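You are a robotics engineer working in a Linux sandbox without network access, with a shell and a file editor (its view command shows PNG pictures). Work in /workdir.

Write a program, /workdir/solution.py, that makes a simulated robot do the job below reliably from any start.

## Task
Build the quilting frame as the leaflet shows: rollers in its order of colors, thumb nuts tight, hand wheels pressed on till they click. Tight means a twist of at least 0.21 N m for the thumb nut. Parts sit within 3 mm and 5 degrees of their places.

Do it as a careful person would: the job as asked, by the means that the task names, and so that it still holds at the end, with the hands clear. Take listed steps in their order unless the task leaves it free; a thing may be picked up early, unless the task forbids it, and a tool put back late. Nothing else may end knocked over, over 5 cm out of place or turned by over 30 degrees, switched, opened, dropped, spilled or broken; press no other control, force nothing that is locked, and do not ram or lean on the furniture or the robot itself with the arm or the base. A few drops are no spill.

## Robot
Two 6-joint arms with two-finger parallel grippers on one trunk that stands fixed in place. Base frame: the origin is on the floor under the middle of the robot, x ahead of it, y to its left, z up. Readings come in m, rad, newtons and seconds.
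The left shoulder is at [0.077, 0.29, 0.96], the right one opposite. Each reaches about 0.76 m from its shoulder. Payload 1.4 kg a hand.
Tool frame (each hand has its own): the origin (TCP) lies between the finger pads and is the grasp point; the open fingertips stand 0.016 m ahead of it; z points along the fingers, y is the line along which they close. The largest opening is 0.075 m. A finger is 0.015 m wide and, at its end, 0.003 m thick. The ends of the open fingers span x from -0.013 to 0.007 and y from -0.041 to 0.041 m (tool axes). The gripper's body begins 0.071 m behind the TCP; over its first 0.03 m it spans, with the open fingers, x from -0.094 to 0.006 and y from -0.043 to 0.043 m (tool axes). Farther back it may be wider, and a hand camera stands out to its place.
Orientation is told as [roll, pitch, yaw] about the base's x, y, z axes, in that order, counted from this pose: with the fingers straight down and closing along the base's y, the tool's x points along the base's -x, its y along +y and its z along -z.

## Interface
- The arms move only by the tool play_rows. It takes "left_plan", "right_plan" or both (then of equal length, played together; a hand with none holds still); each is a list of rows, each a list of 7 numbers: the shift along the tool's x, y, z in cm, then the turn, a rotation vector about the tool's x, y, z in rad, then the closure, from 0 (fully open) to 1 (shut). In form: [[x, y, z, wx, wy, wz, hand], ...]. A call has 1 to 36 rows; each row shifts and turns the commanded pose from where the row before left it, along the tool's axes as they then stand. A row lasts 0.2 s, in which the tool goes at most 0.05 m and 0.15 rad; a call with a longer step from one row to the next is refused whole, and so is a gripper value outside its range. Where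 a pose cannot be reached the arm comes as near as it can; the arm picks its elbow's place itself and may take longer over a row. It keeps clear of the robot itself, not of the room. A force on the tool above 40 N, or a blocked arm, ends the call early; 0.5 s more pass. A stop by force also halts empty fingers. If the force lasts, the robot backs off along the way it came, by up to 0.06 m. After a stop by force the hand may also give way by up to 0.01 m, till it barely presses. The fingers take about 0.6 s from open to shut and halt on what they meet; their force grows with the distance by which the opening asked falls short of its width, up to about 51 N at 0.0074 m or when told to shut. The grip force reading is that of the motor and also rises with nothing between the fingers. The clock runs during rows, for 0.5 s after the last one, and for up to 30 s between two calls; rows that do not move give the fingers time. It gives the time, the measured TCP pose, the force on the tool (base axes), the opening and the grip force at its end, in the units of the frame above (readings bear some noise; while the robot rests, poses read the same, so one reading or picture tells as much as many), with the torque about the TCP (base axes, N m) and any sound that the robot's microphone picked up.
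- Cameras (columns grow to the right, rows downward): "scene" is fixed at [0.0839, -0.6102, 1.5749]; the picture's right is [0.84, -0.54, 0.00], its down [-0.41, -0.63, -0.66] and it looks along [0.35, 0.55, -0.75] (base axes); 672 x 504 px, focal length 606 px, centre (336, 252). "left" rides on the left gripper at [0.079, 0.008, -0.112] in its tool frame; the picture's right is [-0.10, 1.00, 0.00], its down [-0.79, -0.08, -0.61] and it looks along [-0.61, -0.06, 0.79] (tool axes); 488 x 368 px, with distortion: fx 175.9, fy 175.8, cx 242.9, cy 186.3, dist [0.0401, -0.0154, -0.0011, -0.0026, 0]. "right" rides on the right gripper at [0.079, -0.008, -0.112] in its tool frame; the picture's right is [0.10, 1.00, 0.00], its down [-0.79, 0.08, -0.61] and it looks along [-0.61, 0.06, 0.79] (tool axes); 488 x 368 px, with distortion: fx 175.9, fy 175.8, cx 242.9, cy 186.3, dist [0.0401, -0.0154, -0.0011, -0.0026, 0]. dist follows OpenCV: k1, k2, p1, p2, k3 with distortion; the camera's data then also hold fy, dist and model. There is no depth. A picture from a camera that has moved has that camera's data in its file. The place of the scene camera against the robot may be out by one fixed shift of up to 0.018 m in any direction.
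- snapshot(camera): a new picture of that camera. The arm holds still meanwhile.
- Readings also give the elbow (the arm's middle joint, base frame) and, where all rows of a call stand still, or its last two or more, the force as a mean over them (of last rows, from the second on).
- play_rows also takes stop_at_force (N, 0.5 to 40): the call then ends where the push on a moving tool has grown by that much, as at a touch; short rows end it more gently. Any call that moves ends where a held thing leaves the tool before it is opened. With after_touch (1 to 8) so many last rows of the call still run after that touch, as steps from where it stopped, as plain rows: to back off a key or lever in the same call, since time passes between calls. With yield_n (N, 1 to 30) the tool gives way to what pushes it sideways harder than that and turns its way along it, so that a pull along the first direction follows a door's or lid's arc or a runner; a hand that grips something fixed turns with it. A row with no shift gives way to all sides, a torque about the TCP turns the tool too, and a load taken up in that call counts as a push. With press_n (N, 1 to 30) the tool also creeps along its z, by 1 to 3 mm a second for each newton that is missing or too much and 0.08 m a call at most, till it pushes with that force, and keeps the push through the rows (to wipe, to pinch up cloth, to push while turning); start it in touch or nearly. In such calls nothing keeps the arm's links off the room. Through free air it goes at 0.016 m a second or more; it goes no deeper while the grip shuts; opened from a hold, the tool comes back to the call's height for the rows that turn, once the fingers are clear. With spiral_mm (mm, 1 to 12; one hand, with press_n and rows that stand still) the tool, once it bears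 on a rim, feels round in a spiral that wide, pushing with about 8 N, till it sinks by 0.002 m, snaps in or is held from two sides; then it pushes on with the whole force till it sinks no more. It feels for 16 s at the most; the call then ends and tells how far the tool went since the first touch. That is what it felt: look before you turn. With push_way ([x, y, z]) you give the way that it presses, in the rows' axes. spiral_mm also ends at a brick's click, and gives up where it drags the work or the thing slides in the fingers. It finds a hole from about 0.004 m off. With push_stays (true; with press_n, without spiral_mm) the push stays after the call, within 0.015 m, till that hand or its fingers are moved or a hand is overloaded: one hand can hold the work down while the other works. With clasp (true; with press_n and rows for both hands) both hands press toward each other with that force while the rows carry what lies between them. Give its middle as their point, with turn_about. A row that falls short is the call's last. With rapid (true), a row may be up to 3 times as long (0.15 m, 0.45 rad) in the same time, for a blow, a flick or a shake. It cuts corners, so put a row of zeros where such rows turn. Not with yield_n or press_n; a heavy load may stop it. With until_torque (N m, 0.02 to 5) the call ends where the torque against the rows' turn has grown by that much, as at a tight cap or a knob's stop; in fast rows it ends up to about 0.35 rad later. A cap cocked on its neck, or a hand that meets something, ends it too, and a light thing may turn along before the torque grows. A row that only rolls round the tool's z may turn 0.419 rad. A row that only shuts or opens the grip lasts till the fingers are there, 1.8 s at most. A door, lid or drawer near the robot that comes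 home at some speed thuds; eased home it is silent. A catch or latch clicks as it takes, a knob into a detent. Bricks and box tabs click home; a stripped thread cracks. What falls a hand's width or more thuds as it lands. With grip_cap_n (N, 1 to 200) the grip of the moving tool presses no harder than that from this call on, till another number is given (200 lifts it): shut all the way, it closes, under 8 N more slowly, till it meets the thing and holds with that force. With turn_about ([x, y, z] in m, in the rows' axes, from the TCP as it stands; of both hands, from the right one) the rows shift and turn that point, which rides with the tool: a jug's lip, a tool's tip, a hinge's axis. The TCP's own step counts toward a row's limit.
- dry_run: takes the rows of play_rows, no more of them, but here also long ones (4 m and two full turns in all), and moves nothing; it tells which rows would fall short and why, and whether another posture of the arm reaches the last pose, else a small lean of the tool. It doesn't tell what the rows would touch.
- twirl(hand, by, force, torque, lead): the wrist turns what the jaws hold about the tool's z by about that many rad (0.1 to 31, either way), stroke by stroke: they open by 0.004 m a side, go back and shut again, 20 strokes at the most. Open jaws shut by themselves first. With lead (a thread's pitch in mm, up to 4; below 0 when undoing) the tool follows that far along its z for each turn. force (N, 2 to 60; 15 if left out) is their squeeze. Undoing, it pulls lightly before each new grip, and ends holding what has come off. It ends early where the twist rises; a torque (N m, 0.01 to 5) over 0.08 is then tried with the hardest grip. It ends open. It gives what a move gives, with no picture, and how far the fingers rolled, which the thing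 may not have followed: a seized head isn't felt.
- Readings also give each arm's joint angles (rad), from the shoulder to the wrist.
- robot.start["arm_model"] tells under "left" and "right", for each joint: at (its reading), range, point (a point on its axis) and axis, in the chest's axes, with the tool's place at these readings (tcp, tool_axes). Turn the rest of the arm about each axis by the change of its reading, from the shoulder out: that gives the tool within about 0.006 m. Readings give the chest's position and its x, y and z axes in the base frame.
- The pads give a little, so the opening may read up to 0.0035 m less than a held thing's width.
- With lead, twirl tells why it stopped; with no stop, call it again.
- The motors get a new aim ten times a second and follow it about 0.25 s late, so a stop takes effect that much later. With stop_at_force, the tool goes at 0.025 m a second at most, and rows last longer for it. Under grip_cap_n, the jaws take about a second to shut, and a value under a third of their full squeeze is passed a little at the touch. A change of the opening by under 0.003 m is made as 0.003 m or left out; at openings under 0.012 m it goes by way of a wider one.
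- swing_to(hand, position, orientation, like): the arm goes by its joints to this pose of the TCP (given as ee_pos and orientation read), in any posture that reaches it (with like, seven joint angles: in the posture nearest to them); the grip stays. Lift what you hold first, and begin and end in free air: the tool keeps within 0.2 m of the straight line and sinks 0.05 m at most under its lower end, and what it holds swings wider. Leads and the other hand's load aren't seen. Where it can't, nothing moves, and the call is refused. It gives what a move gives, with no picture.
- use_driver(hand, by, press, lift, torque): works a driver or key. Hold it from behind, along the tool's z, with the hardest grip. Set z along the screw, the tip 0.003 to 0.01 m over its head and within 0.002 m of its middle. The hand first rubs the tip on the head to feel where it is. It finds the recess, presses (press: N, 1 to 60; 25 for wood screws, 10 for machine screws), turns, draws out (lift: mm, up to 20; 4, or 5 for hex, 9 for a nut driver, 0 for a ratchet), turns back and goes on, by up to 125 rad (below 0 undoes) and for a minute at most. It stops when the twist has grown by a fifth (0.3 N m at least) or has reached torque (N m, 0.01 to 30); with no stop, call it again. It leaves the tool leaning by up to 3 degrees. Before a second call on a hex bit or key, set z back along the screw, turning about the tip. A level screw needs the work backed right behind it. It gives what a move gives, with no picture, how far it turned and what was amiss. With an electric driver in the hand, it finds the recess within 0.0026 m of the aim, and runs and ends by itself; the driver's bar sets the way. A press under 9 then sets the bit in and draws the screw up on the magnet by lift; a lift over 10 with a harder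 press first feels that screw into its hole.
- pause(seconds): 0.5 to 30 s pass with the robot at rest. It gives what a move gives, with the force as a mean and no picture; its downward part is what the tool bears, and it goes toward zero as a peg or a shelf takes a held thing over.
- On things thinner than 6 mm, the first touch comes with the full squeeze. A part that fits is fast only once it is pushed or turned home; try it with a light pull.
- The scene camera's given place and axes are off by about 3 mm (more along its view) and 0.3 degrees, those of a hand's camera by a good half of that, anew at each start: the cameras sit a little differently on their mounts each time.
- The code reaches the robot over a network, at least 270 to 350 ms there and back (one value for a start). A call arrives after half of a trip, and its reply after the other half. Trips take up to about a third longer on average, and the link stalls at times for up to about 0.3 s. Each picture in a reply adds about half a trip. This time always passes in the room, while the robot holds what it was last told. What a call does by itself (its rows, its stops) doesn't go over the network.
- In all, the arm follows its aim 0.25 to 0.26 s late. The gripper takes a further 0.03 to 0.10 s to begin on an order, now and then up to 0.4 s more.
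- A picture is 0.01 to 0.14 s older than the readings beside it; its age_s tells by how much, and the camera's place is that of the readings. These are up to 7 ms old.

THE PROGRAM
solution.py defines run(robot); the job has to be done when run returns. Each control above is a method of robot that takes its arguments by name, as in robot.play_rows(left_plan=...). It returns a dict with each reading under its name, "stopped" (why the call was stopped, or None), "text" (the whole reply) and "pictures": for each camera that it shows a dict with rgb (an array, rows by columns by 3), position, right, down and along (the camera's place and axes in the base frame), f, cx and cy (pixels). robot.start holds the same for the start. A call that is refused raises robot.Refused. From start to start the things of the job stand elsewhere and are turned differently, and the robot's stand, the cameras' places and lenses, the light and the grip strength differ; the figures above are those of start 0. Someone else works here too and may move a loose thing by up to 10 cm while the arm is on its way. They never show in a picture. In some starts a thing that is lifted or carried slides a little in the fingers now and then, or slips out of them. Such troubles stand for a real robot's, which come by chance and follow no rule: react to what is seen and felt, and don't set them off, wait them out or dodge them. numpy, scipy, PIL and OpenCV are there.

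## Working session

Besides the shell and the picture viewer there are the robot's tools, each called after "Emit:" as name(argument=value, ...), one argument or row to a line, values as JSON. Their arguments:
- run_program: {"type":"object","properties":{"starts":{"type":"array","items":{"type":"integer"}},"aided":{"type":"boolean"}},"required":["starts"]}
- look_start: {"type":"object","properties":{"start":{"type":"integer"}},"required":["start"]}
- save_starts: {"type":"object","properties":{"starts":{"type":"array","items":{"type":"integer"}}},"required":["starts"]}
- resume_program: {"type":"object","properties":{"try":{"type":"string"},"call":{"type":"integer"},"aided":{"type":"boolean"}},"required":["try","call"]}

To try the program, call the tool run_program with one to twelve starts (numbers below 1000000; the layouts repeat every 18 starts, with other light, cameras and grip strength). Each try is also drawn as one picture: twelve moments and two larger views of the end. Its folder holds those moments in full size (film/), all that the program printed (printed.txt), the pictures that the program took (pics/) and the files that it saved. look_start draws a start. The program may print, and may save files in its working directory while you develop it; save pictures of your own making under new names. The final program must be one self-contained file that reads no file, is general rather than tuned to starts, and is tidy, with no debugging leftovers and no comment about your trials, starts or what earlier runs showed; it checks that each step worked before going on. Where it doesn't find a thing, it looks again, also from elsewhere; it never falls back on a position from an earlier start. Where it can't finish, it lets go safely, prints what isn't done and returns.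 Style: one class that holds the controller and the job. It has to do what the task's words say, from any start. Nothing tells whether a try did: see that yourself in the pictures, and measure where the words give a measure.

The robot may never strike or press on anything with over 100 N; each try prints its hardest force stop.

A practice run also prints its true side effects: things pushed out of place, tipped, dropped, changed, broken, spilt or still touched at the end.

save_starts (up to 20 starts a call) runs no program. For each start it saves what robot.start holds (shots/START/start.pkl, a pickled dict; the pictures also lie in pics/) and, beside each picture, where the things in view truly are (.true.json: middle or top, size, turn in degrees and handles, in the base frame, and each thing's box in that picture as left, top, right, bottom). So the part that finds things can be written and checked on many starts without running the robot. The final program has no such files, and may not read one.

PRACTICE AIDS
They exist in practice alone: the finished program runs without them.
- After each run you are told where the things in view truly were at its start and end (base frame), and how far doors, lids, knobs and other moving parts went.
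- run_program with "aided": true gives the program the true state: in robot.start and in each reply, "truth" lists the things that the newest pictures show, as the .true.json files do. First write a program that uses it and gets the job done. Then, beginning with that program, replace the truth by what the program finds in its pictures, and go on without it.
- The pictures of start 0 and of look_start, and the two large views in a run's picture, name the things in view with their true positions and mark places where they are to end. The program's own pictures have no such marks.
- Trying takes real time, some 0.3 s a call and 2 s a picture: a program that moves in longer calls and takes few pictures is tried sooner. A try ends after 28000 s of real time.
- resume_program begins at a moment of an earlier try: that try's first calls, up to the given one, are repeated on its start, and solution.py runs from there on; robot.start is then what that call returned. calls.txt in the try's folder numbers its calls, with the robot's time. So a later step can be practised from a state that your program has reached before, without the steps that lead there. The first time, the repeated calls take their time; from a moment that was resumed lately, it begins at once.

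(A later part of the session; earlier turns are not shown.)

```bash
cd /workdir && cat src/d_reach.py src/e_belief.py src/f_motion.py
```

```text
# ---------------------------------------------------------------- grasps and free space

def grasps(width, height, ahead, places=(0,), flips=(0,), tilts=(0, 55)):
    """Tool poses in a thing's frame: the fingers cross its middle plane at the height and reach ahead beyond that."""
    options = list(itertools.product(places, flips, np.arange(tilts[0], tilts[1] + 1, 5) * DEG))
    poses = [pointing((x, 0, height(tilt)), flip, tilt) @ shift(0, 0, ahead - FINGERTIP) for x, flip, tilt in options]
    cost = [0.25 * tilt ** 2 + 4 * abs(x) for x, _, tilt in options]
    return Bag(width=width, poses=np.array(poses), cost=np.array(cost))


def low_grasps(width, floor, ahead, **more):
    """Grasps whose lowest corner stays at the floor height."""
    return grasps(width, lambda tilt: floor + ahead * np.cos(tilt) + 0.007 * abs(np.sin(tilt)), ahead, **more)


FINGERTIP = 0.016
GRASPS = {
    "cheek": grasps(0.02, lambda tilt: 0.036, 0.012, places=(-0.03, 0, 0.03)),
    "rail": low_grasps(0.02, 0.003, 0.006, places=(-0.04, -0.02, 0, 0.02, 0.04), tilts=(0, 45)),
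    "washer": grasps(0.022, lambda tilt: 0.001, 0.005),
    "nut": low_grasps(0.0266, 0.0035, 0.006),
    "wheel": low_grasps(0.0306, 0.003, 0.005, tilts=(-30, 55)),
}
BACKING = grasps(0, lambda tilt: 0, 0, tilts=(-30, 45))
TWINS = {"cheek": turn(Z, np.array([0, np.pi])), "rail": turn(Z, np.array([0, np.pi]))}
for name in ("washer", "nut", "wheel"):
    TWINS[name] = turn(Z, np.arange(0, 360, 10) * DEG)
for name in COLORS:
    GRASPS[name] = grasps(0.025, lambda tilt: 0, 0.006, places=(-0.04, -0.02, 0, 0.02, 0.04), flips=(0, np.pi), tilts=(0, 45))
    TWINS[name] = turn(X, np.arange(-50, 51, 10) * DEG)


def padded(solids, step, margin):
    """Surface points, each with the distance that it likes to keep from other things."""
    points = skin(solids, step)
    return np.c_[points, np.full(len(points), margin)]


FINGER_SKINS = {side: np.vstack([padded(solids[:1], 0.005, 0.005), padded(solids[1:], 0.011, 0.009)])
                for side, solids in FINGERS.items()}
HAND_SKIN = np.vstack([padded(PALM, 0.013, 0.012), padded(LENS, 0.008, 0.01)])
LIMB_SKINS = {i: padded(solids, 0.035, 0.025) for i, solids in LIMBS.items()}
ELBOW_ROOM = np.array([0.2, 0.2, 0.35, 0.15, 0.2, 0.15])


def clearance(points, bodies, most=0.04):
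    """The distance of each point from the table's plane and the nearest body; never overrated."""
    distance = np.minimum(points[:, 2] - TABLE, most)
    low = np.flatnonzero(points[:, 2] < TABLE + 0.15)
    for T, solids in bodies:
        corners = apply(T, np.vstack([solid.corners for solid in solids]))
        first, last = corners.min(0) - most, corners.max(0) + most
        near = low if last[2] < TABLE + 0.15 else np.arange(len(points))
        for k in (Y, X, Z):
            near = near[np.abs(points[near, k] - (first[k] + last[k]) / 2) < (last[k] - first[k]) / 2]
        local = apply(inv(T), points[near])
        for solid in solids:
            close = norm(local - solid.centre) < solid.radius + most
            depth = (local[close] @ solid.planes[:, :3].T + solid.planes[:, 3]).max(1)
            distance[near[close]] = np.minimum(distance[near[close]], depth)
    return distance


def room(root, angles, opening, bodies, load=np.zeros((0, 4)), extra=0):
    """For each posture, the least distance of arm and load from the bodies, as a share of the distance liked."""
    frames = links(root, angles)
    hand = np.vstack([HAND_SKIN, load] + [s + (0, side * opening / 2, 0, 0) for side, s in FINGER_SKINS.items()])
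    parts = [(frames[-1], hand)] + [(frames[i], points) for i, points in LIMB_SKINS.items()]
    points = np.concatenate([apply(T, part[:, :3]) for T, part in parts], 1)
    liked = np.concatenate([part[:, 3] for _, part in parts]) + extra
    return (clearance(points.reshape(-1, 3), bodies).reshape(len(angles), -1) / liked).min(1)


def comfort(angles):
    """How far the postures keep from the joints' limits, as a share of what is liked."""
    return (np.minimum(angles - JOINT_LOW, JOINT_HIGH - angles) / ELBOW_ROOM).min(-1)


def levers(root, angles, point, force, torque=0):
    """The torque that each joint gives for a force at a point and a torque, for one posture or many."""
    return np.stack([np.sum((np.cross(point - F[..., :3, 3], force) + torque) * F[..., :3, k], -1)
                     for F, k in zip(links(root, angles), JOINT_AXES)], -1)


def longest_run(good):
    """The length and first index of the longest run of true values round a circle."""
    lengths = [np.argmin(np.r_[np.roll(good, -i), False]) for i in range(len(good))]
    return max(lengths), int(np.argmax(lengths))


HOVER, LOW_HOVER, GRASP_GAP, RELEASE_GAP = 0.07, 0.035, 0.007, 0.005
UP, RIGHT = np.array([0.0, 0, 1]), np.array([0.0, -1, 0])


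# ---------------------------------------------------------------- the job

INVENTORY = ({"base": 1}, {"leaflet": 1, "orange": 1, "blue": 1, "cheek": 2, "rail": 2},
             {"cradle": 1, "white": 1, "strip": 1, "wheel": 3, "nut": 4, "washer": 4})
PARTS = ("base", "cheek", *COLORS, "rail", "washer", "nut", "wheel")
HOLDERS = {"washer": ("strip", (0.11, 0.008), [shift(x, 0, RIB_TOP) for x in (-0.081, -0.027, 0.027, 0.081)]),
           "white": ("cradle", (0.03, 0.07), [shift(0, y, CRADLE_AXIS) for y in SLOTS])}
CHEEK_TOP = BOARD_TOP + CHEEK_HEIGHT
RAIL_TOP = CHEEK_TOP + RAIL_HEIGHT
AXLE_HEIGHT = CHEEK_TOP - NOTCH_DEPTH + JOURNAL
STUDS = list(itertools.product((STUD_X, -STUD_X), (STUD_Y, -STUD_Y)))
THREAD, PITCH, TIGHT = 0.006, 0.001, 0.21
BORE = 0.014


def fitting(kind, seat, entry, steps, short=0, way=UP):
    """A part's seat on the base and the poses that lead there.

    The part meets the frame at the distance entry along the way, and is let go short of the seat. Each step is that
    distance, a shift to the left (all in mm) and a roll in degrees that lifts the part's left end.
    """
    def pose(out, aside=0, roll=0):
        return nudge(seat, np.r_[(out * way - aside * RIGHT) * MM, roll * DEG, 0, 0])

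    first = np.atleast_1d(steps[0])
    return Bag(kind=kind, seat=seat, way=way, goal=pose(short), entry=entry * MM, rise=(entry - short + 20) * MM * way,
               approach=[pose(first[0] + out, *first[1:]) for out in (15, 7, 3)],
               steps=[pose(*np.atleast_1d(step)) for step in steps], thing=None, done=False)


def make_stages(colors):
    """The leaflet's steps; those of one stage are done with the frame at one stand.

    A roller dips its left end between the cheeks and slides up to the left one, so that its right end clears too.
    A rail leans outward on its studs to pass the ends of the rollers.
    """
    cheeks = [fitting("cheek", shift(0, y, BOARD_TOP), 87, [92, 89, 86, 83, 79, 70, 50, 30, 12, 4, -1])
              for y in (STUD_Y, -STUD_Y)]
    rollers = [fitting(color, shift(x, 0, AXLE_HEIGHT) @ turn(Z, 90 * DEG), 18,
                       [(26, -3, -3), (22, -3, -3), (18, -3, -3), (14, -3, -3), (14, 3, -3), (10, 3, -2), (5, 0, -1), (1, -1), (-1, -1)])
               for color, x in zip(colors, NOTCHES)]
    rails = [fitting("rail", shift(0, side * STUD_Y, CHEEK_TOP), 32,
                     [37, 34, 31, 28, 24, *((out, 4.5 * side) for out in (14, 7, 2, -1.5)), -1.5]) for side in (1, -1)]
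    washers = [fitting("washer", shift(x, y, RAIL_TOP), 18, [23, 20, 17, 14, 11, 8], short=8) for x, y in STUDS]
    nuts = [fitting("nut", shift(x, y, RAIL_TOP + WASHER_HEIGHT), 16, [21, 18, 15, 12, 8, 4], short=6) for x, y in STUDS]
    wheels = [fitting("wheel", shift(x, LONG_END + BORE, AXLE_HEIGHT) @ turn(X, 90 * DEG), 14, [18, 15, 13, 10, 7, 3], way=RIGHT)
              for x in NOTCHES[::-1]]
    return [cheeks, rollers, rails + washers + nuts, wheels]


# ---------------------------------------------------------------- the builder

SLACK = spread(0.7, 0.15)
RESTING = np.array([1, 1, 0.02, 0.02, 0.02, 1])


class Trouble(Exception):
    """A step did not work out."""


class Builder:
    def __init__(self, robot):
        self.robot = robot
        self.reply = robot.start
        self.rng = np.random.default_rng(0)
        self.cov = np.zeros((0, 0))
        self.nodes, self.things = [], []
        self.table = self.base = self.home = None
        self.stages, self.heard = [], ""
        self.scene = self.add_node(make_view(robot.start["pictures"]["scene"]).T, None, spread(11, 0.3))
        self.arms = {name: self.add_arm(name) for name in ARMS}
        self.untaught = self.remember()

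    # ------------------------------------------------------------ what is believed to be where

    def add_node(self, T, parent, sigma, **more):
        """A pose that the filter estimates, given in the frame of its parent."""
        n = len(self.cov)
        self.cov = np.pad(self.cov, (0, 6))
        self.cov[n:, n:] = np.diag(sigma ** 2)
        self.nodes.append(Bag(T=T, parent=parent, at=slice(n, n + 6), arm=None))
        vars(self.nodes[-1]).update(more)
        return self.nodes[-1]

    def add_arm(self, name):
        """The chain from an arm's foot to its camera; the joints' node holds their offsets in place of a pose."""
        arm = Bag(name=name, foot=shift(*self.reply["chest position"]) @ SHOULDER[name], play=np.zeros(6), held=None)
        reading = self.reading(arm)
        arm.angles = arm.seen_at = posture(arm.foot, reading)
        arm.command, arm.bias, arm.trips, arm.opening, arm.closure = reading, np.zeros(6), 0, STROKE, 0.0
        arm.way_out = None
        arm.mount = inv(reading) @ make_view(self.reply["pictures"][name]).T
        arm.root = self.add_node(arm.foot, None, spread((9, 5, 5), 0.8))
        arm.joints = self.add_node(np.zeros(6), arm.root, np.array([0.7, 1, 0.7, 2.6, 1.5, 1.2]) * DEG, arm=arm)
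        arm.tool = self.add_node(np.eye(4), arm.joints, SLACK)
        arm.lens = self.add_node(arm.mount, arm.tool, spread((1.6, 1.3, 2), 0.2))
        return arm

    def add_thing(self, kind, T, sigma):
        self.things.append(self.add_node(T, None, sigma, kind=kind, lost=True, seat=None))
        return self.things[-1]

    def all_of(self, *kinds):
        return [thing for thing in self.things if thing.kind in kinds]

    def present(self):
        return [thing for thing in self.things if not thing.lost]

    def reading(self, arm):
        R = Rotation.from_euler("xyz", self.reply[arm.name + "_orientation"]).as_matrix()
        return frame(R, self.reply[arm.name + "_ee_pos"]) @ DOWN

    def bend(self, arm, angles):
        """What the joints truly stand at, less what they read."""
        return arm.joints.T + arm.play + droop(arm.foot, angles)

    def chain(self, node):
        """A node's pose in the world, and the twist that each entry of the filter's state gives it."""
        if node is None:
            return np.eye(4), np.zeros((6, len(self.cov)))
        above, effect = self.chain(node.parent)
        if node.arm:
            *joints, T = links(above, node.arm.angles + self.bend(node.arm, node.arm.angles))
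            axes = np.array([F[:3, k] for F, k in zip(joints, JOINT_AXES)])
            effect[:, node.at] = np.c_[np.cross([F[:3, 3] for F in joints], axes), axes].T
        else:
            T, R = above @ node.T, above[:3, :3]
            effect[:, node.at] = np.block([[R, np.cross(T[:3, 3], R.T).T], [0 * R, R]])
        return T, effect

    def pose(self, node):
        if node is None:
            return np.eye(4)
        if node.arm:
            return links(self.pose(node.parent), node.arm.angles + self.bend(node.arm, node.arm.angles))[-1]
        return self.pose(node.parent) @ node.T

    def loosen(self, node, sigma, axes=np.eye(3)):
        """Adds doubt to a pose, along axes that are given in its parent's frame."""
        root = np.kron(np.eye(2), axes) * sigma
        self.cov[node.at, node.at] += root @ root.T

    def attach(self, node, parent, sigma, T=None):
        """Hands a thing to a new parent, where it is or at the world pose T, and forgets how well that was known."""
        node.T = inv(self.pose(parent)) @ (self.pose(node) if T is None else T)
        node.parent = parent
        self.cov[node.at] = self.cov[:, node.at] = 0
        self.loosen(node, sigma)

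    def correct(self, before, change):
        for node, T in zip(self.nodes, before):
            node.T = T + change[node.at] if node.arm else nudge(T, change[node.at])

    def remember(self):
        return [node.T for node in self.nodes], self.cov.copy()

    def restore(self, poses, cov):
        self.correct(poses, np.zeros(len(cov)))
        self.cov = cov

    def forget_slack(self, arm):
        """The arm's local error fades as it moves away from where the last picture measured it."""
        kept = np.exp(-norm(arm.angles - arm.seen_at) / 0.5)
        arm.tool.T = nudge(np.eye(4), kept * gap(arm.tool.T, np.eye(4)))
        self.cov[arm.tool.at] *= kept
        self.cov[:, arm.tool.at] *= kept
        self.loosen(arm.tool, SLACK * np.sqrt(1.3 - kept ** 2))
        arm.seen_at = arm.angles

    def robot_bodies(self, camera):
        bodies = []
        for arm in self.arms.values():
            T = self.pose(arm.tool)
            bodies += [(T, PALM)] + [(T @ shift(0, side * arm.opening / 2, 0), FINGERS[side]) for side in FINGERS]
            if camera is not arm.lens:
                joints = links(arm.root.T, arm.angles + arm.joints.T)
                bodies += [(T, LENS)] + [(joints[i], solids) for i, solids in LIMBS.items()]
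        return bodies

    def edges_in(self, view, camera, things):
        view.T = self.pose(camera)
        others = [thing for thing in self.things if not thing.lost and not any(thing is t for t in things)]
        bodies = [(self.pose(thing), SHAPES[thing.kind]) for thing in things + others]
        return visible_edges(view, bodies + self.robot_bodies(camera) + [(self.table.T, self.table.backdrop)], len(things))

    def linearize(self, view, camera, things, edges):
        """Places the edges; returns the twist against the camera that the state gives each thing."""
        view.T, moved = self.chain(camera)
        poses, effects = zip(*map(self.chain, things))
        place_edges(view, edges, np.array(poses))
        return np.vstack([effect - moved for effect in effects])

    def fit(self, view, camera, things, least):
        """Lays the things' outlines on the picture and, if they match well enough, takes the result in."""
        before, change = [node.T for node in self.nodes], np.zeros(len(self.cov))
        edges = self.edges_in(view, camera, things)
        for thing in things:
            thing.shown = thing.match = thing.ends = 0
        for scale in (1, 0.3, 0, 0, 0):
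            if edges.weight.sum() < 4:
                self.correct(before, 0 * change)
                return False
            effect = self.linearize(view, camera, things, edges)
            lever = np.zeros((len(edges.owner), len(things), 6))
            lever[np.arange(len(lever)), edges.owner] = edges.lever
            lever = lever.reshape(len(lever), -1)
            link = self.cov @ effect.T
            prior = effect @ link
            if scale:
                sizes, modes = np.linalg.eig(prior @ (lever.T * edges.weight) @ lever / edges.weight.sum())
                order = [i for i in np.argsort(-sizes.real)[:7] if sizes[i].real * scale ** 2 > 0.25]
                if not order or sizes[order[0]].real * scale ** 2 < 0.8:
                    continue
                pull = (lever.T * edges.weight) @ lever @ modes[:, order].real
                moves = scale * link @ pull / np.sqrt(np.sum(pull * (prior @ pull), 0))
                change = change + moves @ search(view, edges, lever @ effect @ moves, self.rng)
                self.correct(before, change)
                edges = self.edges_in(view, camera, things)
                continue
            offset, trust = locate(view, edges, 2)
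            aim, rest = offset + lever @ effect @ change, offset
            for width in (1, 0.5, 0.4):
                weight = edges.weight * trust / (1 + (rest / width) ** 2) ** 2 / 0.6 ** 2
                info = (lever.T * weight) @ lever
                gain = link @ np.linalg.inv(np.eye(len(info)) + info @ prior)
                change = gain @ (lever.T * weight) @ aim
                rest = aim - lever @ effect @ change
            self.correct(before, change)
        good = edges.weight * np.minimum(2 * trust, 1) / (1 + (rest / 0.8) ** 4)
        for i, thing in enumerate(things):
            thing.shown = edges.weight[edges.owner == i].sum()
            thing.match = good[edges.owner == i].sum() / max(thing.shown, 1e-9)
            ends = (edges.owner == i) & (np.abs(edges.local[:, 0]) > 0.107)
            thing.ends = np.sum(good[ends] - 0.5 * edges.weight[ends])
        getattr(view, 'edges', []).append((edges, rest))  # DEV
        if good.sum() < least * edges.weight.sum():
            self.correct(before, 0 * change)
            return False
        self.cov = self.cov - gain @ info @ link.T
        self.cov = (self.cov + self.cov.T) / 2
        return True

    def doubt(self, thing):
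        """How far off, roughly, the ends of a thing may be against its parent."""
        return np.sqrt(np.diag(self.cov)[thing.at] @ np.repeat([1, SIZES[thing.kind] ** 2], 3))

    def absorb(self, view, camera, least=0.35):
        """Fits the well-known things together, which settles the camera, and then each doubtful one."""
        view.edges = []  # DEV
        things = sorted((thing for thing in self.things if not thing.lost), key=lambda thing: -SIZES[thing.kind])
        sure = [thing for thing in things if self.doubt(thing) < 3 * MM]
        for thing in sure:
            self.loosen(thing, spread(0.06, 0.02) * RESTING)
        doubtful = [thing for thing in things if not any(thing is t for t in sure)]
        view.settled = bool(sure) and self.fit(view, camera, sure, least)
        for thing in doubtful:
            view.settled |= self.fit(view, camera, [thing], 0.45)
        view.T = self.pose(camera)


    # ------------------------------------------------------------ moving the arms

    def set_angles(self, arm, reading):
        angles = posture(arm.foot, reading)
        arm.play = np.clip(arm.play - (angles - arm.angles), -BACKLASH, BACKLASH)
        arm.angles = angles

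    def note(self, reply):
        """Takes in the readings of a reply; after a stop or a pose out of reach, the command is near the reading."""
        self.reply, self.heard = reply, self.heard + str(reply.get("heard", ""))
        for arm in self.arms.values():
            reading = self.reading(arm)
            self.set_angles(arm, reading)
            arm.opening = reply[arm.name + "_opening"]
            if reply["stopped"] or any(key.startswith(arm.name + " hand out of reach") for key in reply):
                arm.command, arm.trips = reading, 0

    def angles_for(self, arm, T):
        """What the joints must read for the tool to truly stand at these poses."""
        true = posture(arm.root.T, T @ inv(arm.tool.T))
        return true - self.bend(arm, true)

    def play(self, courses, pace=0.04, still=0, **options):
        """Runs arms together through equally many postures; a course is (arm, postures) or has closures too."""
        ways = [[arm.command, *links(arm.foot, np.asarray(postures))[-1]] for arm, postures, *_ in courses]
        limits = (pace, (0.42 if options.get("rapid") else 0.14) * min(1, pace / 0.02))
        sizes = [[norm(gap(B, A).reshape(2, 3)) / limits for A, B in zip(way, way[1:])] for way in ways]
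        counts = np.ceil(np.max(sizes, (0, 2))).clip(1).astype(int)
        plans = {}
        for (arm, postures, *closures), way in zip(courses, ways):
            closures = closures[0] if closures else [arm.closure] * len(postures)
            poses = np.concatenate([[way[0]]] + [between(A, B, n) for A, B, n in zip(way, way[1:], counts)])
            steps = inv(poses[:-1]) @ poses[1:]
            turns = Rotation.from_matrix(steps[:, :3, :3]).as_rotvec()
            rows = np.c_[100 * steps[:, :3, 3], turns, np.repeat(closures, counts)].tolist()
            arm.command, arm.closure = way[-1], float(closures[-1])
            plans[arm.name + "_plan"] = rows + [[0.0] * 6 + [arm.closure]] * still
        for first in range(0, counts.sum() + still, 36):
            self.note(self.robot.play_rows(**{key: rows[first:first + 36] for key, rows in plans.items()}, **options))
            if self.reply["stopped"]:
                return False
        return True

    def steer(self, arm, T, pace=0.002, **options):
        """One slow step to the pose, commanded ahead by what the joints' friction holds back.

        The sticky wrist joints are left alone where they are nearly right; the others make up for them.
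        """
        start, point = arm.angles, self.reading(arm)[:3, 3]
        need = self.angles_for(arm, T) - start
        moves = np.array([levers(arm.foot, start, point, way) for way in np.eye(3)])
        idle = need[3:] * (np.abs(need[3:]) < 0.006)
        need += np.r_[np.linalg.solve(moves[:, :3], moves[:, 3:] @ idle), -idle]
        share = np.clip(np.abs(need) / 0.004, 0, 1)
        lead = np.clip(posture(arm.foot, arm.command) - start - arm.bias, -FRICTION, FRICTION)
        lead += share * (np.sign(need) * FRICTION - lead)
        done = self.play([(arm, [start + need + lead + arm.bias])], pace=pace, still=2, **options)
        arm.bias = np.clip(arm.bias + 0.1 * done * share * (start + need - arm.angles), -0.02, 0.02)
        return done

    def straight(self, moves, pace):
        """The courses that take each arm's tool along a straight line to its pose."""
        count = int(max(norm(gap(T, self.pose(arm.tool))[:3]) for arm, T in moves) / pace) + 1
        return [(arm, self.angles_for(arm, between(self.pose(arm.tool), T, count)).clip(JOINT_LOW, JOINT_HIGH) + arm.bias)
                for arm, T in moves]

    def glide(self, arm, T, pace=0.02, still=0):
        if not self.play(self.straight([(arm, T)], pace), 1.2 * pace, still):
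            raise Trouble(f"the {arm.name} hand was stopped: {self.reply['stopped']}")

    def strain(self, arm, point, force, torque=0):
        """How far the joints must be commanded ahead for the hand to exert a force at a point, and a torque."""
        return levers(arm.root.T, arm.angles + self.bend(arm, arm.angles), point, force, torque) / STIFFNESS

    def relax(self, arms):
        """Takes the strain off the arms: they are told to be where they are."""
        self.play([(arm, [arm.angles]) for arm in arms], pace=0.012, still=1)

    def set_jaws(self, openings, **options):
        """Opens or shuts each hand to its width and waits for the fingers."""
        self.play([(arm, [posture(arm.foot, arm.command)], [np.clip(1 - width / STROKE, 0, 1)])
                   for arm, width in openings], still=2, **options)

    def obstacles(self, without=(), arms=()):
        skipped = [*without, *(arm.held for arm in self.arms.values())]
        bodies = [(self.pose(t), SHAPES[t.kind]) for t in self.present() if not any(t is s for s in skipped)]
        bodies += [(self.table.T, self.table.fence), (np.eye(4), TRUNK)]
        for arm in arms:
            joints = links(arm.root.T, arm.angles + arm.joints.T)
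            bodies += [(joints[-1], PALM + LENS)] + [(joints[i], solids) for i, solids in LIMBS.items()]
        return bodies

    def other(self, arm):
        return self.arms[ARMS[arm.name == ARMS[0]]]

    def load(self, arm):
        """The surface of what the arm holds, in the tool's frame."""
        if arm.held is None:
            return np.zeros((0, 4))
        points = apply(arm.lens.T @ arm.held.T, SKINS[arm.held.kind])
        return np.c_[points, np.full(len(points), 0.008)]

    def route(self, arm, T, opening):
        """Postures from here to the pose: the plain swing of the joints, lifted and drawn in as far as needed."""
        start, end = arm.angles + self.bend(arm, arm.angles), posture(arm.root.T, T @ inv(arm.tool.T))
        plain = links(arm.root.T, np.linspace(start, end, 12))[-1]
        length = norm(np.diff(plain[:, :3, 3], axis=0)).sum() + 0.2 * np.abs(end - start).max()
        count = int(length / 0.03) + 2
        plain = links(arm.root.T, np.linspace(start, end, count))[-1]
        inward = unit((arm.root.T[:3, 3] - plain[:, :3, 3]) * (1, 1, 0))
        ease = np.sin(np.linspace(0, np.pi, count))[:, None] ** 0.7
        bodies, load, best = self.obstacles(arms=[self.other(arm)]), self.load(arm), (-9, None)
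        for level, drawn in ((0, 0), (0.15, 0), (0.19, 0), (0.19, 0.05), (0.23, 0.05), (0.23, 0.12), (0.28, 0.16)):
            middle = plain.copy()
            middle[:, 2, 3] = np.maximum(middle[:, 2, 3], TABLE + level)
            middle[:, :3, 3] += drawn * ease * inward
            rise, sink = (int(abs(middle[i, 2, 3] - plain[i, 2, 3]) / 0.03) + 1 for i in (0, -1))
            way = np.concatenate([[plain[0]], between(plain[0], middle[0], rise), middle[1:],
                                  between(middle[-1], plain[-1], sink)])
            way = posture(arm.root.T, way, min(start[2], end[2], -0.85)).clip(JOINT_LOW + 0.02, JOINT_HIGH - 0.02)
            way = way[np.r_[True, norm(np.diff(way, axis=0)) > 1e-4]]
            fine = np.concatenate([way, (way[1:] + way[:-1]) / 2])
            free = room(arm.root.T, fine, opening, bodies, load, extra=0.008)
            merit = min(1, free.min() / np.clip(0.95 * min(free[0], free[len(way) - 1]), 0.05, 1))
            best = max(best, (merit - 0.3 * level - 0.3 * drawn, way), key=lambda option: option[0])
            if merit == 1:
                break
        if best[0] < 0.3:
            raise Trouble(f"the {arm.name} arm finds no free way")
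        return best[1] - self.bend(arm, best[1])

    def run_free(self, courses, pace):
        """Runs courses through free air; where the arms then come to rest tells what they are commanded to."""
        rests = []
        for arm, postures, *_ in courses:
            rests.append(arm.angles)
            for angles in postures:
                rests[-1] = np.clip(rests[-1], angles - FRICTION, angles + FRICTION)
        if not self.play(courses, pace, still=3):
            raise Trouble(f"an arm was stopped on its way: {self.reply['stopped']}")
        for (arm, *_), rest in zip(courses, rests):
            arm.trips, arm.bias, arm.way_out = arm.trips + 1, np.zeros(6), None
            drift = gap(self.reading(arm), links(arm.foot, rest)[-1])
            arm.command = nudge(arm.command, drift * (1 if norm(drift[:3]) > 0.008 else max(1 / arm.trips, 0.2)))

    def travel(self, arm, T, opening=None):
        """Goes through free space to the pose, the fingers meanwhile taking the opening."""
        closure = arm.closure if opening is None else np.clip(1 - opening / STROKE, 0, 1)
        way = self.route(arm, T, max(arm.opening, opening or 0))
        self.run_free([(arm, way, [arm.closure] * (len(way) // 2) + [closure] * (len(way) - len(way) // 2))], 0.045)

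    def withdraw(self, arms):
        """Draws the hands straight back out of the work, the way they came."""
        moves = [(arm, shift(*arm.way_out) @ self.pose(arm.tool)) for arm in arms if arm.way_out is not None]
        for _ in range(2):
            if any(norm(gap(T, self.pose(arm.tool))[:3]) > 0.009 for arm, T in moves):
                self.run_free(self.straight(moves, 0.015), 0.018)

    def park(self, arm):
        """Takes the hand out of the way, in front of its shoulder."""
        x, y, _ = apply(inv(self.table.T), arm.foot[:3, 3])
        T = self.table.T @ pointing((x + 0.22, y, 0.24), 0, 15 * DEG)
        if norm(gap(T, self.pose(arm.tool))[:3]) > 0.03:
            self.travel(arm, T)

    def snap(self, arm=None):
        """A picture from an arm's camera or the fixed one, with the robot's state when it was taken."""
        name = arm.name if arm else "scene"
        view = make_view(self.robot.snapshot(camera=name)["pictures"][name])
        if arm:
            self.set_angles(arm, view.T @ inv(arm.mount))
        view.arm, view.camera = arm, arm.lens if arm else self.scene
        view.state = [(a.angles, a.play, a.opening) for a in self.arms.values()]
        view.T, view.shares = self.pose(view.camera), None
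        return view

    @contextmanager
    def as_in(self, view):
        """For a while, the arms count as standing where they stood when the picture was taken."""
        def swap(states):
            before = [(arm.angles, arm.play, arm.opening) for arm in self.arms.values()]
            for arm, state in zip(self.arms.values(), states):
                arm.angles, arm.play, arm.opening = state
            return before

        now = swap(view.state)
        try:
            yield
        finally:
            swap(now)

    def study(self, view, least=0.35):
        with self.as_in(view):
            if view.arm:
                self.forget_slack(view.arm)
            self.absorb(view, view.camera, least)
        return view

    def look(self, arm=None):
        return self.study(self.snap(arm))
```

```bash
cd /workdir && cat src/g_finding.py src/h_handling.py src/i_job.py
```

```text
    # ------------------------------------------------------------ finding things

    def prepare(self, view, things=True):
        """Notes for each pixel the height of the nearest known body, and which paint it shows."""
        with self.as_in(view):
            view.T = self.pose(view.camera)
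            known = [(self.pose(t), SHAPES[t.kind]) for t in self.things if things and not t.lost]
            bodies = known + self.robot_bodies(view.camera)
        grid = np.stack(np.meshgrid(*(np.arange(1.5, n, 4) for n in view.size)), -1)
        ways = rays(view, grid.reshape(-1, 2))
        depth, body, _, _ = cast(view.T[:3, 3], ways, bodies)
        height = np.where(body >= len(known), 9, np.where(body < 0, 0, view.T[2, 3] + depth * ways[:, 2]))
        height = height.reshape(grid.shape[:2]).astype(np.float32)
        view.cover = cv2.dilate(cv2.resize(height, view.size.tolist(), interpolation=cv2.INTER_NEAREST), np.ones((3, 3)))
        if view.shares is None:
            view.shares = paint_shares(view)

    def find_table(self, views):
        """The table's frame lies on its top, square to the edge that faces the robot, and over the robot's middle."""
        xs, ys = np.arange(-0.1, 1, 0.004), np.arange(-1, 1, 0.004)
        for view in views:
            self.prepare(view)
        share, _ = plan_view(views, PAINT["table"], [shift(0, 0, TABLE)], xs, ys)
        rows, columns = np.nonzero(cv2.morphologyEx(np.uint8(share > 0.5), cv2.MORPH_OPEN, np.ones((5, 5))))
        if len(rows) < 1500:
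            raise Trouble("the table is not in view")
        edges = []
        for angle in np.arange(-75, 75, 0.5) * DEG:
            ahead, aside = turn(Z, -angle)[:2, :2] @ (xs[rows], ys[columns])
            near = np.percentile(ahead, 0.3)
            edges.append(((near > 0.15) * len(np.unique(np.rint(aside[ahead < near + 0.008] / 0.01))), angle, near))
        longest = max(edges)[0]
        angle, near = np.median([edge[1:] for edge in edges if edge[0] >= 0.95 * longest], 0)
        T = turn(Z, angle) @ shift(0, 0, TABLE)
        self.table = Bag(T=T, near=near, backdrop=[box((near, near + 0.5), both(1), (-0.03, 0), "table")],
                         fence=[box((-0.4, near), (0.44, 1), (-0.5, 0.32), "unknown")])

    def view_of(self, point, yaw=None, distance=0.3):
        """A picture of a place from above, by the free hand that gets there best; without a yaw, from any side."""
        yaw = self.rng.uniform(-1, 1) if yaw is None else yaw
        offers = []
        for arm in self.arms.values():
            swing = np.arctan2(*(point - arm.foot[:3, 3])[1::-1])
            options = list(itertools.product(np.arange(-60, 61, 15) * DEG, np.arange(0, 50, 10) * DEG))
            poses = np.array([pointing(point, swing + a, tilt) @ shift(0.28 * distance - 0.079, 0, 0.112 - 0.96 * distance)
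                              for a, tilt in options])
            angles = posture(arm.root.T, poses)
            free = room(arm.root.T, angles, STROKE, self.obstacles(), self.load(arm), extra=0.02)
            merit = np.minimum(np.minimum(comfort(angles), free), 1) - 0.2 * (arm.held is not None)
            offers += [(m - 0.3 * tilt - 0.2 * abs(a - yaw) - 0.3 * norm(point - arm.foot[:3, 3]), arm, T)
                       for m, (a, tilt), T in zip(merit, options, poses) if m > 0.5]
        if not offers:
            return self.snap()
        _, arm, T = max(offers, key=lambda offer: offer[0])
        self.park(self.other(arm))
        self.travel(arm, T, None if arm.held else STROKE)
        return self.snap(arm)

    def sweep(self, yaws):
        """Pictures all along the table."""
        views = [self.view_of(apply(self.table.T, (self.table.near + 0.19, y, 0)), yaw)
                 for y, yaw in zip(np.linspace(-0.38, 0.42, len(yaws)), yaws)]
        return views + [self.snap()]

    def propose(self, kind, rest, views, count, area):
        """The likeliest poses of a thing that rests this way, by where its paints show in the plan view."""
        cell = 0.002 if SIZES[kind] < 0.05 else 0.003
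        xs, ys = np.arange(self.table.near - 0.04, self.table.near + 0.5, cell), np.arange(-0.56, 0.66, cell)
        marks = []
        for solid in MARKS[kind]:
            corners = apply(rest, solid.corners)
            low, high = corners[:, 2].min(), corners[:, 2].max()
            planes = [self.table.T @ shift(0, 0, low + part * (high - low)) for part in (0.3, 0.8)]
            share, seen = plan_view(views, solid.paint, planes, xs, ys)
            marks.append((corners, np.where(seen > 0, share, 0.15).astype(np.float32)))
        round_ = SIZES[kind] < 0.05 and abs(rest[2, 2]) > 0.9
        span = (-9, 10) if kind == "leaflet" else (0, 1 if round_ else 360 if len(marks) > 1 or abs(rest[2, 2]) < 0.9 else 180)
        yaws = np.arange(*span, 3 if SIZES[kind] > 0.05 else 20) * DEG
        best, best_yaw = np.full((2, len(xs), len(ys)), -1.0)
        for yaw in yaws:
            merit = np.mean([cv2.filter2D(share, -1, stencil(apply(turn(Z, yaw), corners), cell))
                             for corners, share in marks], 0)
            best_yaw[merit > best], best = yaw, np.maximum(best, merit)
        grid, poses = np.stack(np.meshgrid(xs, ys, indexing="ij"), -1), []
        if area:
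            within = inv(area[0]) @ self.table.T
            best[np.any(np.abs(grid @ within[:2, :2].T + within[:2, 3]) > area[1], -1)] = -1
        while len(poses) < count and best.max() > (0.35 * poses[0][0] if poses else 0.05):
            at = np.unravel_index(best.argmax(), best.shape)
            poses.append((best[at], self.table.T @ shift(*grid[at], 0) @ turn(Z, best_yaw[at]) @ rest))
            along, across = np.moveaxis((grid - grid[at]) @ turn(Z, best_yaw[at])[:2, :2], -1, 0)
            best[(np.abs(along) < 0.012 + 0.7 * SIZES[kind]) & (np.abs(across) < 0.02)] = -1
        return poses

    def richest(self, views, things):
        """The pictures, those first that show most of the things."""
        def shown(view):
            with self.as_in(view):
                return self.edges_in(view, view.camera, things).weight.sum()
        return sorted(views, key=shown, reverse=True)

    def try_place(self, thing, T, views):
        """Fits the thing near a pose in the pictures that show it best; gives the match, and changes nothing."""
        before = self.remember()
        self.attach(thing, None, ROUGH[thing.kind] * RESTING, T)
        trial = Bag(good=0, shown=0, ends=0)
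        for view in self.richest(views, [thing])[:3]:
            with self.as_in(view):
                self.fit(view, view.camera, [thing], 0.35)
            trial.good += thing.match * thing.shown
            trial.shown += thing.shown
            trial.ends += thing.ends
        trial.T, trial.match = thing.T, trial.good / (trial.shown + 8)
        self.restore(*before)
        return trial

    def find(self, things, views, rests, area=None, hints=()):
        """Looks for lost things of one kind in the pictures; a roller lies the way round that its ends fit better."""
        kind = things[0].kind
        for view in views:
            self.prepare(view)
        offers, taken = [], [self.pose(thing) for thing in self.all_of(kind) if not thing.lost]
        proposals = [pair for rest in rests for pair in self.propose(kind, rest, views, len(things) + 1, area)]
        for merit, T in proposals + [(0.2, T) for T in hints]:
            twins = [T, T @ turn(Z, np.pi)] if kind in COLORS else [T]
            trials = sorted((self.try_place(things[0], twin, views) for twin in twins), key=lambda trial: -trial.ends)
            trials[0].merit = trials[0].match + 0.5 * merit
            offers.append(trials[0])
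        offers.sort(key=lambda offer: -offer.merit)
        self.offers = offers  # DEV
        for offer in offers:
            lost = [thing for thing in things if thing.lost]
            apart = all(norm(apply(inv(T), offer.T[:3, 3]) / (SIZES[kind], 0.015, 1)) > 1 for T in taken)
            if lost and apart and offer.match > 0.38 and offer.merit > 0.58:
                self.attach(lost[0], None, 0.4 * ROUGH[kind] * RESTING, offer.T)
                lost[0].lost = False
                taken.append(offer.T)

    def find_cradle(self, cradle, views):
        """The cradle lies under the rollers."""
        rollers = [thing for thing in self.things if thing.kind in COLORS and not thing.lost]
        trials = [self.try_place(cradle, roller.T @ shift(0, y, -CRADLE_AXIS), views)
                  for roller in rollers[:1] for y in SLOTS]
        best = max(trials, key=lambda trial: trial.match, default=None)
        if best and best.match > 0.35:
            self.attach(cradle, None, spread(1.5, 1) * RESTING, best.T)
            cradle.lost = False

    def calibrate(self, views):
        """Learns the errors of arms and cameras afresh from the things found so far."""
        poses, cov = self.untaught
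        self.restore(poses, np.pad(cov, (0, len(self.cov) - len(cov))))
        for k in (X, Y):
            together = [node.at.start + k for node in [self.scene] + [arm.root for arm in self.arms.values()]]
            self.cov[np.ix_(together, together)] += 0.008 ** 2
        found = [thing for thing in self.things if not thing.lost]
        for thing in found:
            self.loosen(thing, spread(1.5, 0.5) * RESTING)
        for view in self.richest(views, found):
            self.study(view, least=0.55)

    # ------------------------------------------------------------ choosing grasps

    def judge(self, arm, tools, rise, opening=0, bodies=None):
        """The merit, up to 1, of tool poses that are reached from the rise; a level push should spare the wrist."""
        angles, above = (self.angles_for(arm, poses) for poses in (tools, shift(*rise) @ tools))
        merit = np.minimum(np.minimum(comfort(angles), comfort(above)), 1)
        good = merit > 0.15
        if bodies and good.any():
            merit[good] = np.minimum(merit[good], room(arm.root.T, posture(arm.root.T, tools[good]), opening, bodies) / 0.7)
        strain = levers(arm.root.T, angles, tools[..., :3, 3], unit(np.array(rise)) * (1, 1, 0))[..., 3:]
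        return merit - 0.02 * (angles[..., 4] ** 2 + angles[..., 5] ** 2) - 4 * np.abs(strain).max(-1)

    def rate(self, arm, kind, T, rise=HOVER * UP, spare=GRASP_GAP, bodies=None):
        """The merit of each grasp on each twin of a thing at this pose."""
        grasp = GRASPS[kind]
        return self.judge(arm, T @ TWINS[kind] @ grasp.poses[:, None], rise, grasp.width + 2 * spare,
                          bodies and bodies + [(T, SHAPES[kind])])

    def plan_carry(self, kind, start, goal, rise, bodies, arms, free=False):
        """The arm and grasp that best take a thing from one pose to another, where there may be nothing in the way."""
        plans = []
        for arm in arms:
            taking = self.rate(arm, kind, start, bodies=bodies)
            if taking.max() > 0.15:
                giving = self.rate(arm, kind, goal, rise, RELEASE_GAP, None if free else bodies)
                merit = np.minimum(taking.max(1), giving.max(1))
                i = np.argmax(merit - GRASPS[kind].cost + 0.2 * (taking.max(1) + giving.max(1)))
                plans.append(Bag(arm=arm, merit=merit[i], grasp=GRASPS[kind].poses[i],
                                 start=TWINS[kind][taking[i].argmax()], goal=TWINS[kind][giving[i].argmax()]))
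        return max(plans, key=lambda plan: plan.merit, default=Bag(merit=-1))

    def free_places(self, thing):
        """Poses in which the thing could rest on the table, clear of all else."""
        kind, bodies = thing.kind, self.obstacles([thing])
        yaws = (0,) if SIZES[kind] < 0.05 else np.arange(0, 360 if kind in COLORS else 180, 45) * DEG
        lifted = [(shift(0, 0, 0.03) @ T, solids) for T, solids in bodies]
        for x, y, yaw, rest in itertools.product(self.table.near + np.array([0.045, 0.09, 0.14, 0.2]),
                                                 np.arange(-0.36, 0.37, 0.06), yaws, LIES[kind][:1]):
            T = self.table.T @ shift(x, y, 0) @ turn(Z, yaw) @ rest
            points = apply(T, SKINS[kind][::3])
            on_table = apply(inv(self.table.T), points)[:, 0].min() > self.table.near + 0.015
            if on_table and clearance(points + 0.03 * UP, lifted).min() > 0.022:
                yield T

    def plan_stopover(self, thing, goal, rise):
        """The place on the table from which a thing gets on best, with a new grasp or the other hand."""
        kind, bodies = thing.kind, self.obstacles([thing])
        places = list(self.free_places(thing))

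        def merits(T, *more):
            return np.concatenate([self.rate(arm, kind, T, *more, bodies=bodies).max(1) - 0.5 * GRASPS[kind].cost
                                   for arm in self.arms.values()])

        table = np.array([merits(T) for T in places] + [merits(goal, rise, RELEASE_GAP)])
        value = np.minimum(table, table[-1]).max(1)[:-1]
        value = np.maximum(value, np.minimum(np.minimum(table[:-1, None], table[:-1]).max(2), value).max(1) - 0.15)
        first = np.minimum(table[:-1], merits(self.pose(thing))).max(1)
        gaps = np.array(places)[:, :3, 3] - self.pose(thing)[:3, 3]
        best = np.argmax(np.minimum(first, value) + 0.1 * (first + value) - 0.3 * norm(gaps))
        return places[best], min(first[best], value[best])

    # ------------------------------------------------------------ taking and setting down

    def step(self, arm, T):
        if not self.steer(arm, T):
            raise Trouble(f"the {arm.name} hand was stopped: {self.reply['stopped']}")

    def sight(self, arm, thing):
        """Makes sure that the thing still lies where the hand is about to take it."""
        before = self.pose(thing)
        self.loosen(thing, spread(2.5, 1.5) * RESTING * (thing.seat is None))
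        self.look(arm)
        if thing.shown > 5 and thing.match < 0.3 and thing.seat is None:
            thing.lost = True
            raise Trouble(f"the {thing.kind} is no longer in its place")
        if norm(gap(self.pose(thing), before)[:3]) > 0.008:
            raise Trouble(f"the {thing.kind} has moved")

    def reach_for(self, thing, plan, hover=HOVER):
        """Brings the open fingers round the thing as planned."""
        arm = plan.arm

        def target(height):
            return shift(0, 0, height) @ self.pose(thing) @ plan.start @ plan.grasp

        self.travel(arm, target(hover), GRASPS[thing.kind].width + 2 * GRASP_GAP)
        self.sight(arm, thing)
        top = apply(self.pose(thing), SKINS[thing.kind])[:, 2].max()
        above = top + 0.004 - apply(target(0), FINGER_SKINS[1][:, :3])[:, 2].min()
        arm.way_out = hover * UP
        self.glide(arm, target(above + 0.008))
        self.step(arm, target(above))
        self.sight(arm, thing)
        for height in (0.5 * above, 0):
            self.step(arm, target(height))
        if gap(self.pose(arm.tool), target(0))[Z] > 0.006:
            raise Trouble(f"the fingers do not get down beside the {thing.kind}")

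    def grips(self, arm, thing):
        return abs(arm.opening - GRASPS[thing.kind].width + 0.0015) < 0.003

    def take(self, thing, plan):
        """Grips the thing as planned and lifts it."""
        arm = plan.arm
        self.park(self.other(arm))
        self.reach_for(thing, plan)
        self.set_jaws([(arm, 0)])
        if not self.grips(arm, thing):
            self.loosen(thing, ROUGH[thing.kind] * RESTING)
            raise Trouble(f"the fingers shut to {arm.opening:.4f} m on the {thing.kind}")
        if thing.parent is self.base:
            arm.way_out = max(HOVER, STUD_TOP + 0.02 - thing.T[2, 3]) * UP
        held = inv(self.pose(arm.tool)) @ self.pose(thing) @ plan.start
        self.attach(thing, arm.lens, spread(0.8, 1), self.pose(arm.tool) @ self.centred(held, thing.kind))
        arm.held, thing.seat = thing, None
        self.withdraw([arm])
        self.look_at_held(arm)

    @staticmethod
    def centred(held, kind):
        """A thing's pose in the tool's frame once the fingers have squared it between them."""
        axis = held[:3, Z] if kind in ("washer", "nut", "wheel") else held[:3, X]
        held = nudge(held, np.r_[0, -held[1, 3], 0, np.cross(axis, unit(axis * (1, 0, 1)))])
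        if kind in ("cheek", "rail"):
            held = nudge(held, np.r_[0, 0, 0, np.cross(held[:3, Z], unit(held[:3, Z] * (1, 0, 1)))])
        return held

    def look_at_held(self, arm, slide=1):
        """Looks through the hand's camera, allowing that what it holds has slid along the pads."""
        thing, pads = arm.held, arm.lens.T[:3, :3].T
        if not self.grips(arm, thing):
            raise Trouble(f"the {thing.kind} has slipped from the fingers")
        self.loosen(thing, slide * spread((1, 0.1, 1), (0.1, 1.5, 0.1)), pads)
        view = self.look(arm)
        if thing.shown > 8 and thing.match < 0.35:
            before = self.remember()
            self.loosen(thing, spread((5, 0.3, 5), (0.5, 10, 0.5)), pads)
            self.study(view)
            if thing.match < 0.6:
                self.restore(*before)
        return view

    def tool_for(self, arm, T):
        """The tool's pose that brings what it holds to T."""
        return T @ inv(arm.lens.T @ arm.held.T)

    def release(self, arm, parent=None, T=None):
        thing = arm.held
        self.attach(thing, parent, spread(1.5, 1.5) * RESTING, T)
        arm.held = None
        self.set_jaws([(arm, GRASPS[thing.kind].width + 2 * RELEASE_GAP)])

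    def set_down(self, arm, T):
        """Lays what the hand holds on the table in this pose."""
        thing = arm.held
        self.travel(arm, shift(0, 0, 0.03) @ self.tool_for(arm, T))
        self.look_at_held(arm)
        arm.way_out = HOVER * UP
        for height in (0.012, 0.004, -0.001):
            self.step(arm, shift(0, 0, height) @ self.tool_for(arm, T))
        self.release(arm, None, shift(*gap(self.pose(thing), T)[:2], 0) @ T)
        self.withdraw([arm])
        self.sight(arm, thing)

    # ------------------------------------------------------------ the survey

    def search_for(self, kind, views):
        """Looks in the pictures for the lost things of a kind, in their holder if they have one."""
        lost = [thing for thing in self.all_of(kind) if thing.lost]
        holder, extent, places = HOLDERS.get(kind, (None, None, ()))
        holders = [thing.T for thing in self.all_of(holder) if not thing.lost]
        if lost and kind == "cradle":
            self.find_cradle(lost[0], views)
        elif lost and holders:
            self.find(lost, views, RESTS[kind][:1], (holders[0], extent), [holders[0] @ T for T in places])
        elif lost and kind != "washer":
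            self.find(lost, views, RESTS[kind][:1])

    def survey(self):
        """Finds the table and all that is on it, and learns the robot's errors on the way."""
        for group in INVENTORY:
            for kind, count in group.items():
                for _ in range(count):
                    self.add_thing(kind, np.eye(4), SLACK)
        (self.base,), (leaflet,) = self.all_of("base"), self.all_of("leaflet")
        views = [self.snap()]
        self.find_table(views)
        self.table.fence.append(box((self.table.near + 0.32, 1), (-0.4, 0.3), (0, 0.3), "unknown"))
        for yaws in ((-20, 15, -20, 20, -15, 10), (20, -20, 20, -15, 25, -20, 30), (0, -40, 40, -40, 0)):
            views += self.sweep(np.array(yaws) * DEG)
            for group in INVENTORY:
                for kind in group:
                    self.search_for(kind, views)
                self.calibrate(views)
            if not any(thing.lost for thing in self.things):
                break
        if self.base.lost or leaflet.lost:
            raise Trouble("the base or the leaflet is not to be found")
        self.home = self.pose(self.base)
        sheet = inv(self.table.T) @ leaflet.T @ shift(-0.004, 0, 0) @ turn(Y, LEAFLET_LEAN)
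        self.table.fence[-1] = box((0, 0.1), both(LEAFLET_WIDTH / 2 + 0.01), (0, LEAFLET_LENGTH + 0.01), "unknown", sheet)
        self.table.backdrop.append(self.table.fence[-1])
        leaflet.lost = True
        self.stages = make_stages(self.read_leaflet(leaflet.T, views))

    def read_leaflet(self, T, views):
        """The rollers' colors, from the tape on, as the leaflet's view from above shows them against its paper."""
        sheet, readings = T @ turn(Y, LEAFLET_LEAN - 90 * DEG), []
        for _ in range(4):
            for view, offset in itertools.product(views, np.arange(-8, 9, 2) * MM):
                pixels = plane_pixels(view, sheet, STRIPES + offset, STRIPE_MIDDLE + np.arange(-16, 80, 2) * MM)
                tones = cv2.remap(view.tone, pixels, None, cv2.INTER_LINEAR)
                inks = np.median(tones[:, :17], 1) - np.median(tones[:, 34:], (0, 1))
                readings += [(norm(inks - [INKS[color] for color in order]).max(), order)
                             for order in itertools.permutations(COLORS)]
            self.say("LEAFLET", sorted(readings)[0], min(r for r in readings if r[1] != min(readings)[1]))  # DEV
            if min(readings)[0] < 0.25:
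                return min(readings)[1]
            views = [self.study(self.view_of(apply(T, (-0.05, STRIPE_MIDDLE, 0)), distance=0.25))]
        raise Trouble("the leaflet cannot be read")

    # ------------------------------------------------------------ drawing the frame into reach

    def loose(self, kind):
        return [thing for thing in self.all_of(kind) if not thing.lost and thing.seat is None]

    def frame_parts(self):
        return [thing for thing in self.things if thing is self.base or thing.parent is self.base]

    def stands(self):
        """The poses to which the frame can slide without touching anything or leaving the table."""
        now = self.pose(self.base)
        rim = skin(SHAPES["base"][:1], 0.012)
        rim = rim[np.any(np.abs(rim[:, :2]) > (0.11, 0.122), 1)] + (0, 0, 0.01)
        bodies = [(shift(0, 0, 0.01) @ T, solids) for T, solids in self.obstacles(self.frame_parts())]
        least = min(0.012, clearance(apply(now, rim), bodies).min() - MM)
        middle = apply(inv(self.table.T), self.home[:3, 3])
        for x, y, yaw in itertools.product(np.arange(-0.09, 0.01, 0.015), (0, -0.02, -0.04), (0, -9, -18, -24)):
            T = self.table.T @ shift(*(middle + (x, y, 0))) @ turn(Z, yaw * DEG)
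            points = apply(between(now, T, 5), rim)
            inside = apply(inv(self.table.T), points[-1])[:, 0].min() > self.table.near
            if inside and clearance(points.reshape(-1, 3), bodies).min() > least:
                yield T

    def best_stand(self, fittings, favored):
        """Where the frame should stand for the arms to reach all these fittings with ease."""
        takings = {}
        for kind, arm in itertools.product({fitting.kind for fitting in fittings}, self.arms.values()):
            merits = [self.rate(arm, kind, self.pose(t), bodies=self.obstacles([t])).max(1) for t in self.loose(kind)]
            takings[kind, arm.name] = np.maximum(np.mean(np.clip(merits or [1], 0, 1), 0), 0.4 * (kind == "wheel"))

        def ease(T):
            merits = []
            for f in fittings:
                givings = {name: self.rate(arm, f.kind, T @ f.goal, T[:3, :3] @ f.rise) for name, arm in self.arms.items()}
                merits.append(max(np.max(np.minimum(takings[f.kind, name], giving.max(1)) - 0.5 * GRASPS[f.kind].cost)
                                  for name, giving in givings.items()))
                if f.kind == "nut":
                    merits[-1] = min(merits[-1], max((giving > 0.3).sum(1).max() for giving in givings.values()) / 16)
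            return (min(merits) + np.mean(merits)) / 2

        options = [(ease(T) - 0.1 - norm(gap(T, favored) * (1, 1, 1, 0, 0, 0.2)), T) for T in self.stands()]
        self.options = options + [(ease(favored), favored)]  # DEV
        return max([(ease(favored), favored)] + options, key=lambda option: option[0])[1]

    def slide_frame(self, goal):
        """Takes the frame by its sides and slides it to the goal; the soft arms are led on by what they lag."""
        now, plans = self.pose(self.base), []
        if norm(gap(goal, now) * (1, 1, 1, 0, 0, 0.15)) < 0.015:
            return
        for arm, side in zip(self.arms.values(), (1, -1)):
            part = max((t for t in self.all_of("cheek", "rail") if t.seat is not None and side * t.T[1, 3] > 0),
                       key=lambda t: t.T[2, 3])
            plan = self.plan_carry(part.kind, now @ part.T, goal @ part.T, HOVER * UP, self.obstacles([part]), [arm], True)
            if plan.merit < 0.2:
                return
            plans.append((part, plan))
        arms = [plan.arm for _, plan in plans]
        for part, plan in plans:
            self.reach_for(part, plan)
        self.set_jaws([(arm, 0) for arm in arms])
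        start = now = self.pose(self.base)
        holds = [inv(now) @ self.pose(arm.tool) for arm in arms]
        aim = goal
        for _ in range(2):
            way = between(start, aim, int(norm(gap(aim, start) * (1, 1, 1, 0, 0, 0.15)) / 0.008) + 1)
            if not self.play([(arm, self.angles_for(arm, way @ hold)) for arm, hold in zip(arms, holds)], 0.012, 2):
                break
            lag = np.mean([gap(goal, self.pose(arm.tool) @ inv(hold)) for arm, hold in zip(arms, holds)], 0)
            start, aim = aim, nudge(aim, 0.8 * lag * (1, 1, 0, 0, 0, 1))
        self.relax(arms)
        moved = np.mean([gap(self.pose(arm.tool) @ inv(hold), now) for arm, hold in zip(arms, holds)], 0)
        self.attach(self.base, None, spread(3, 1.5) * RESTING, nudge(now, moved * (1, 1, 0, 0, 0, 1)))
        self.set_jaws([(arm, 0.02 + 2 * GRASP_GAP) for arm in arms])
        self.withdraw(arms)
        for arm in arms:
            self.look(arm)
```

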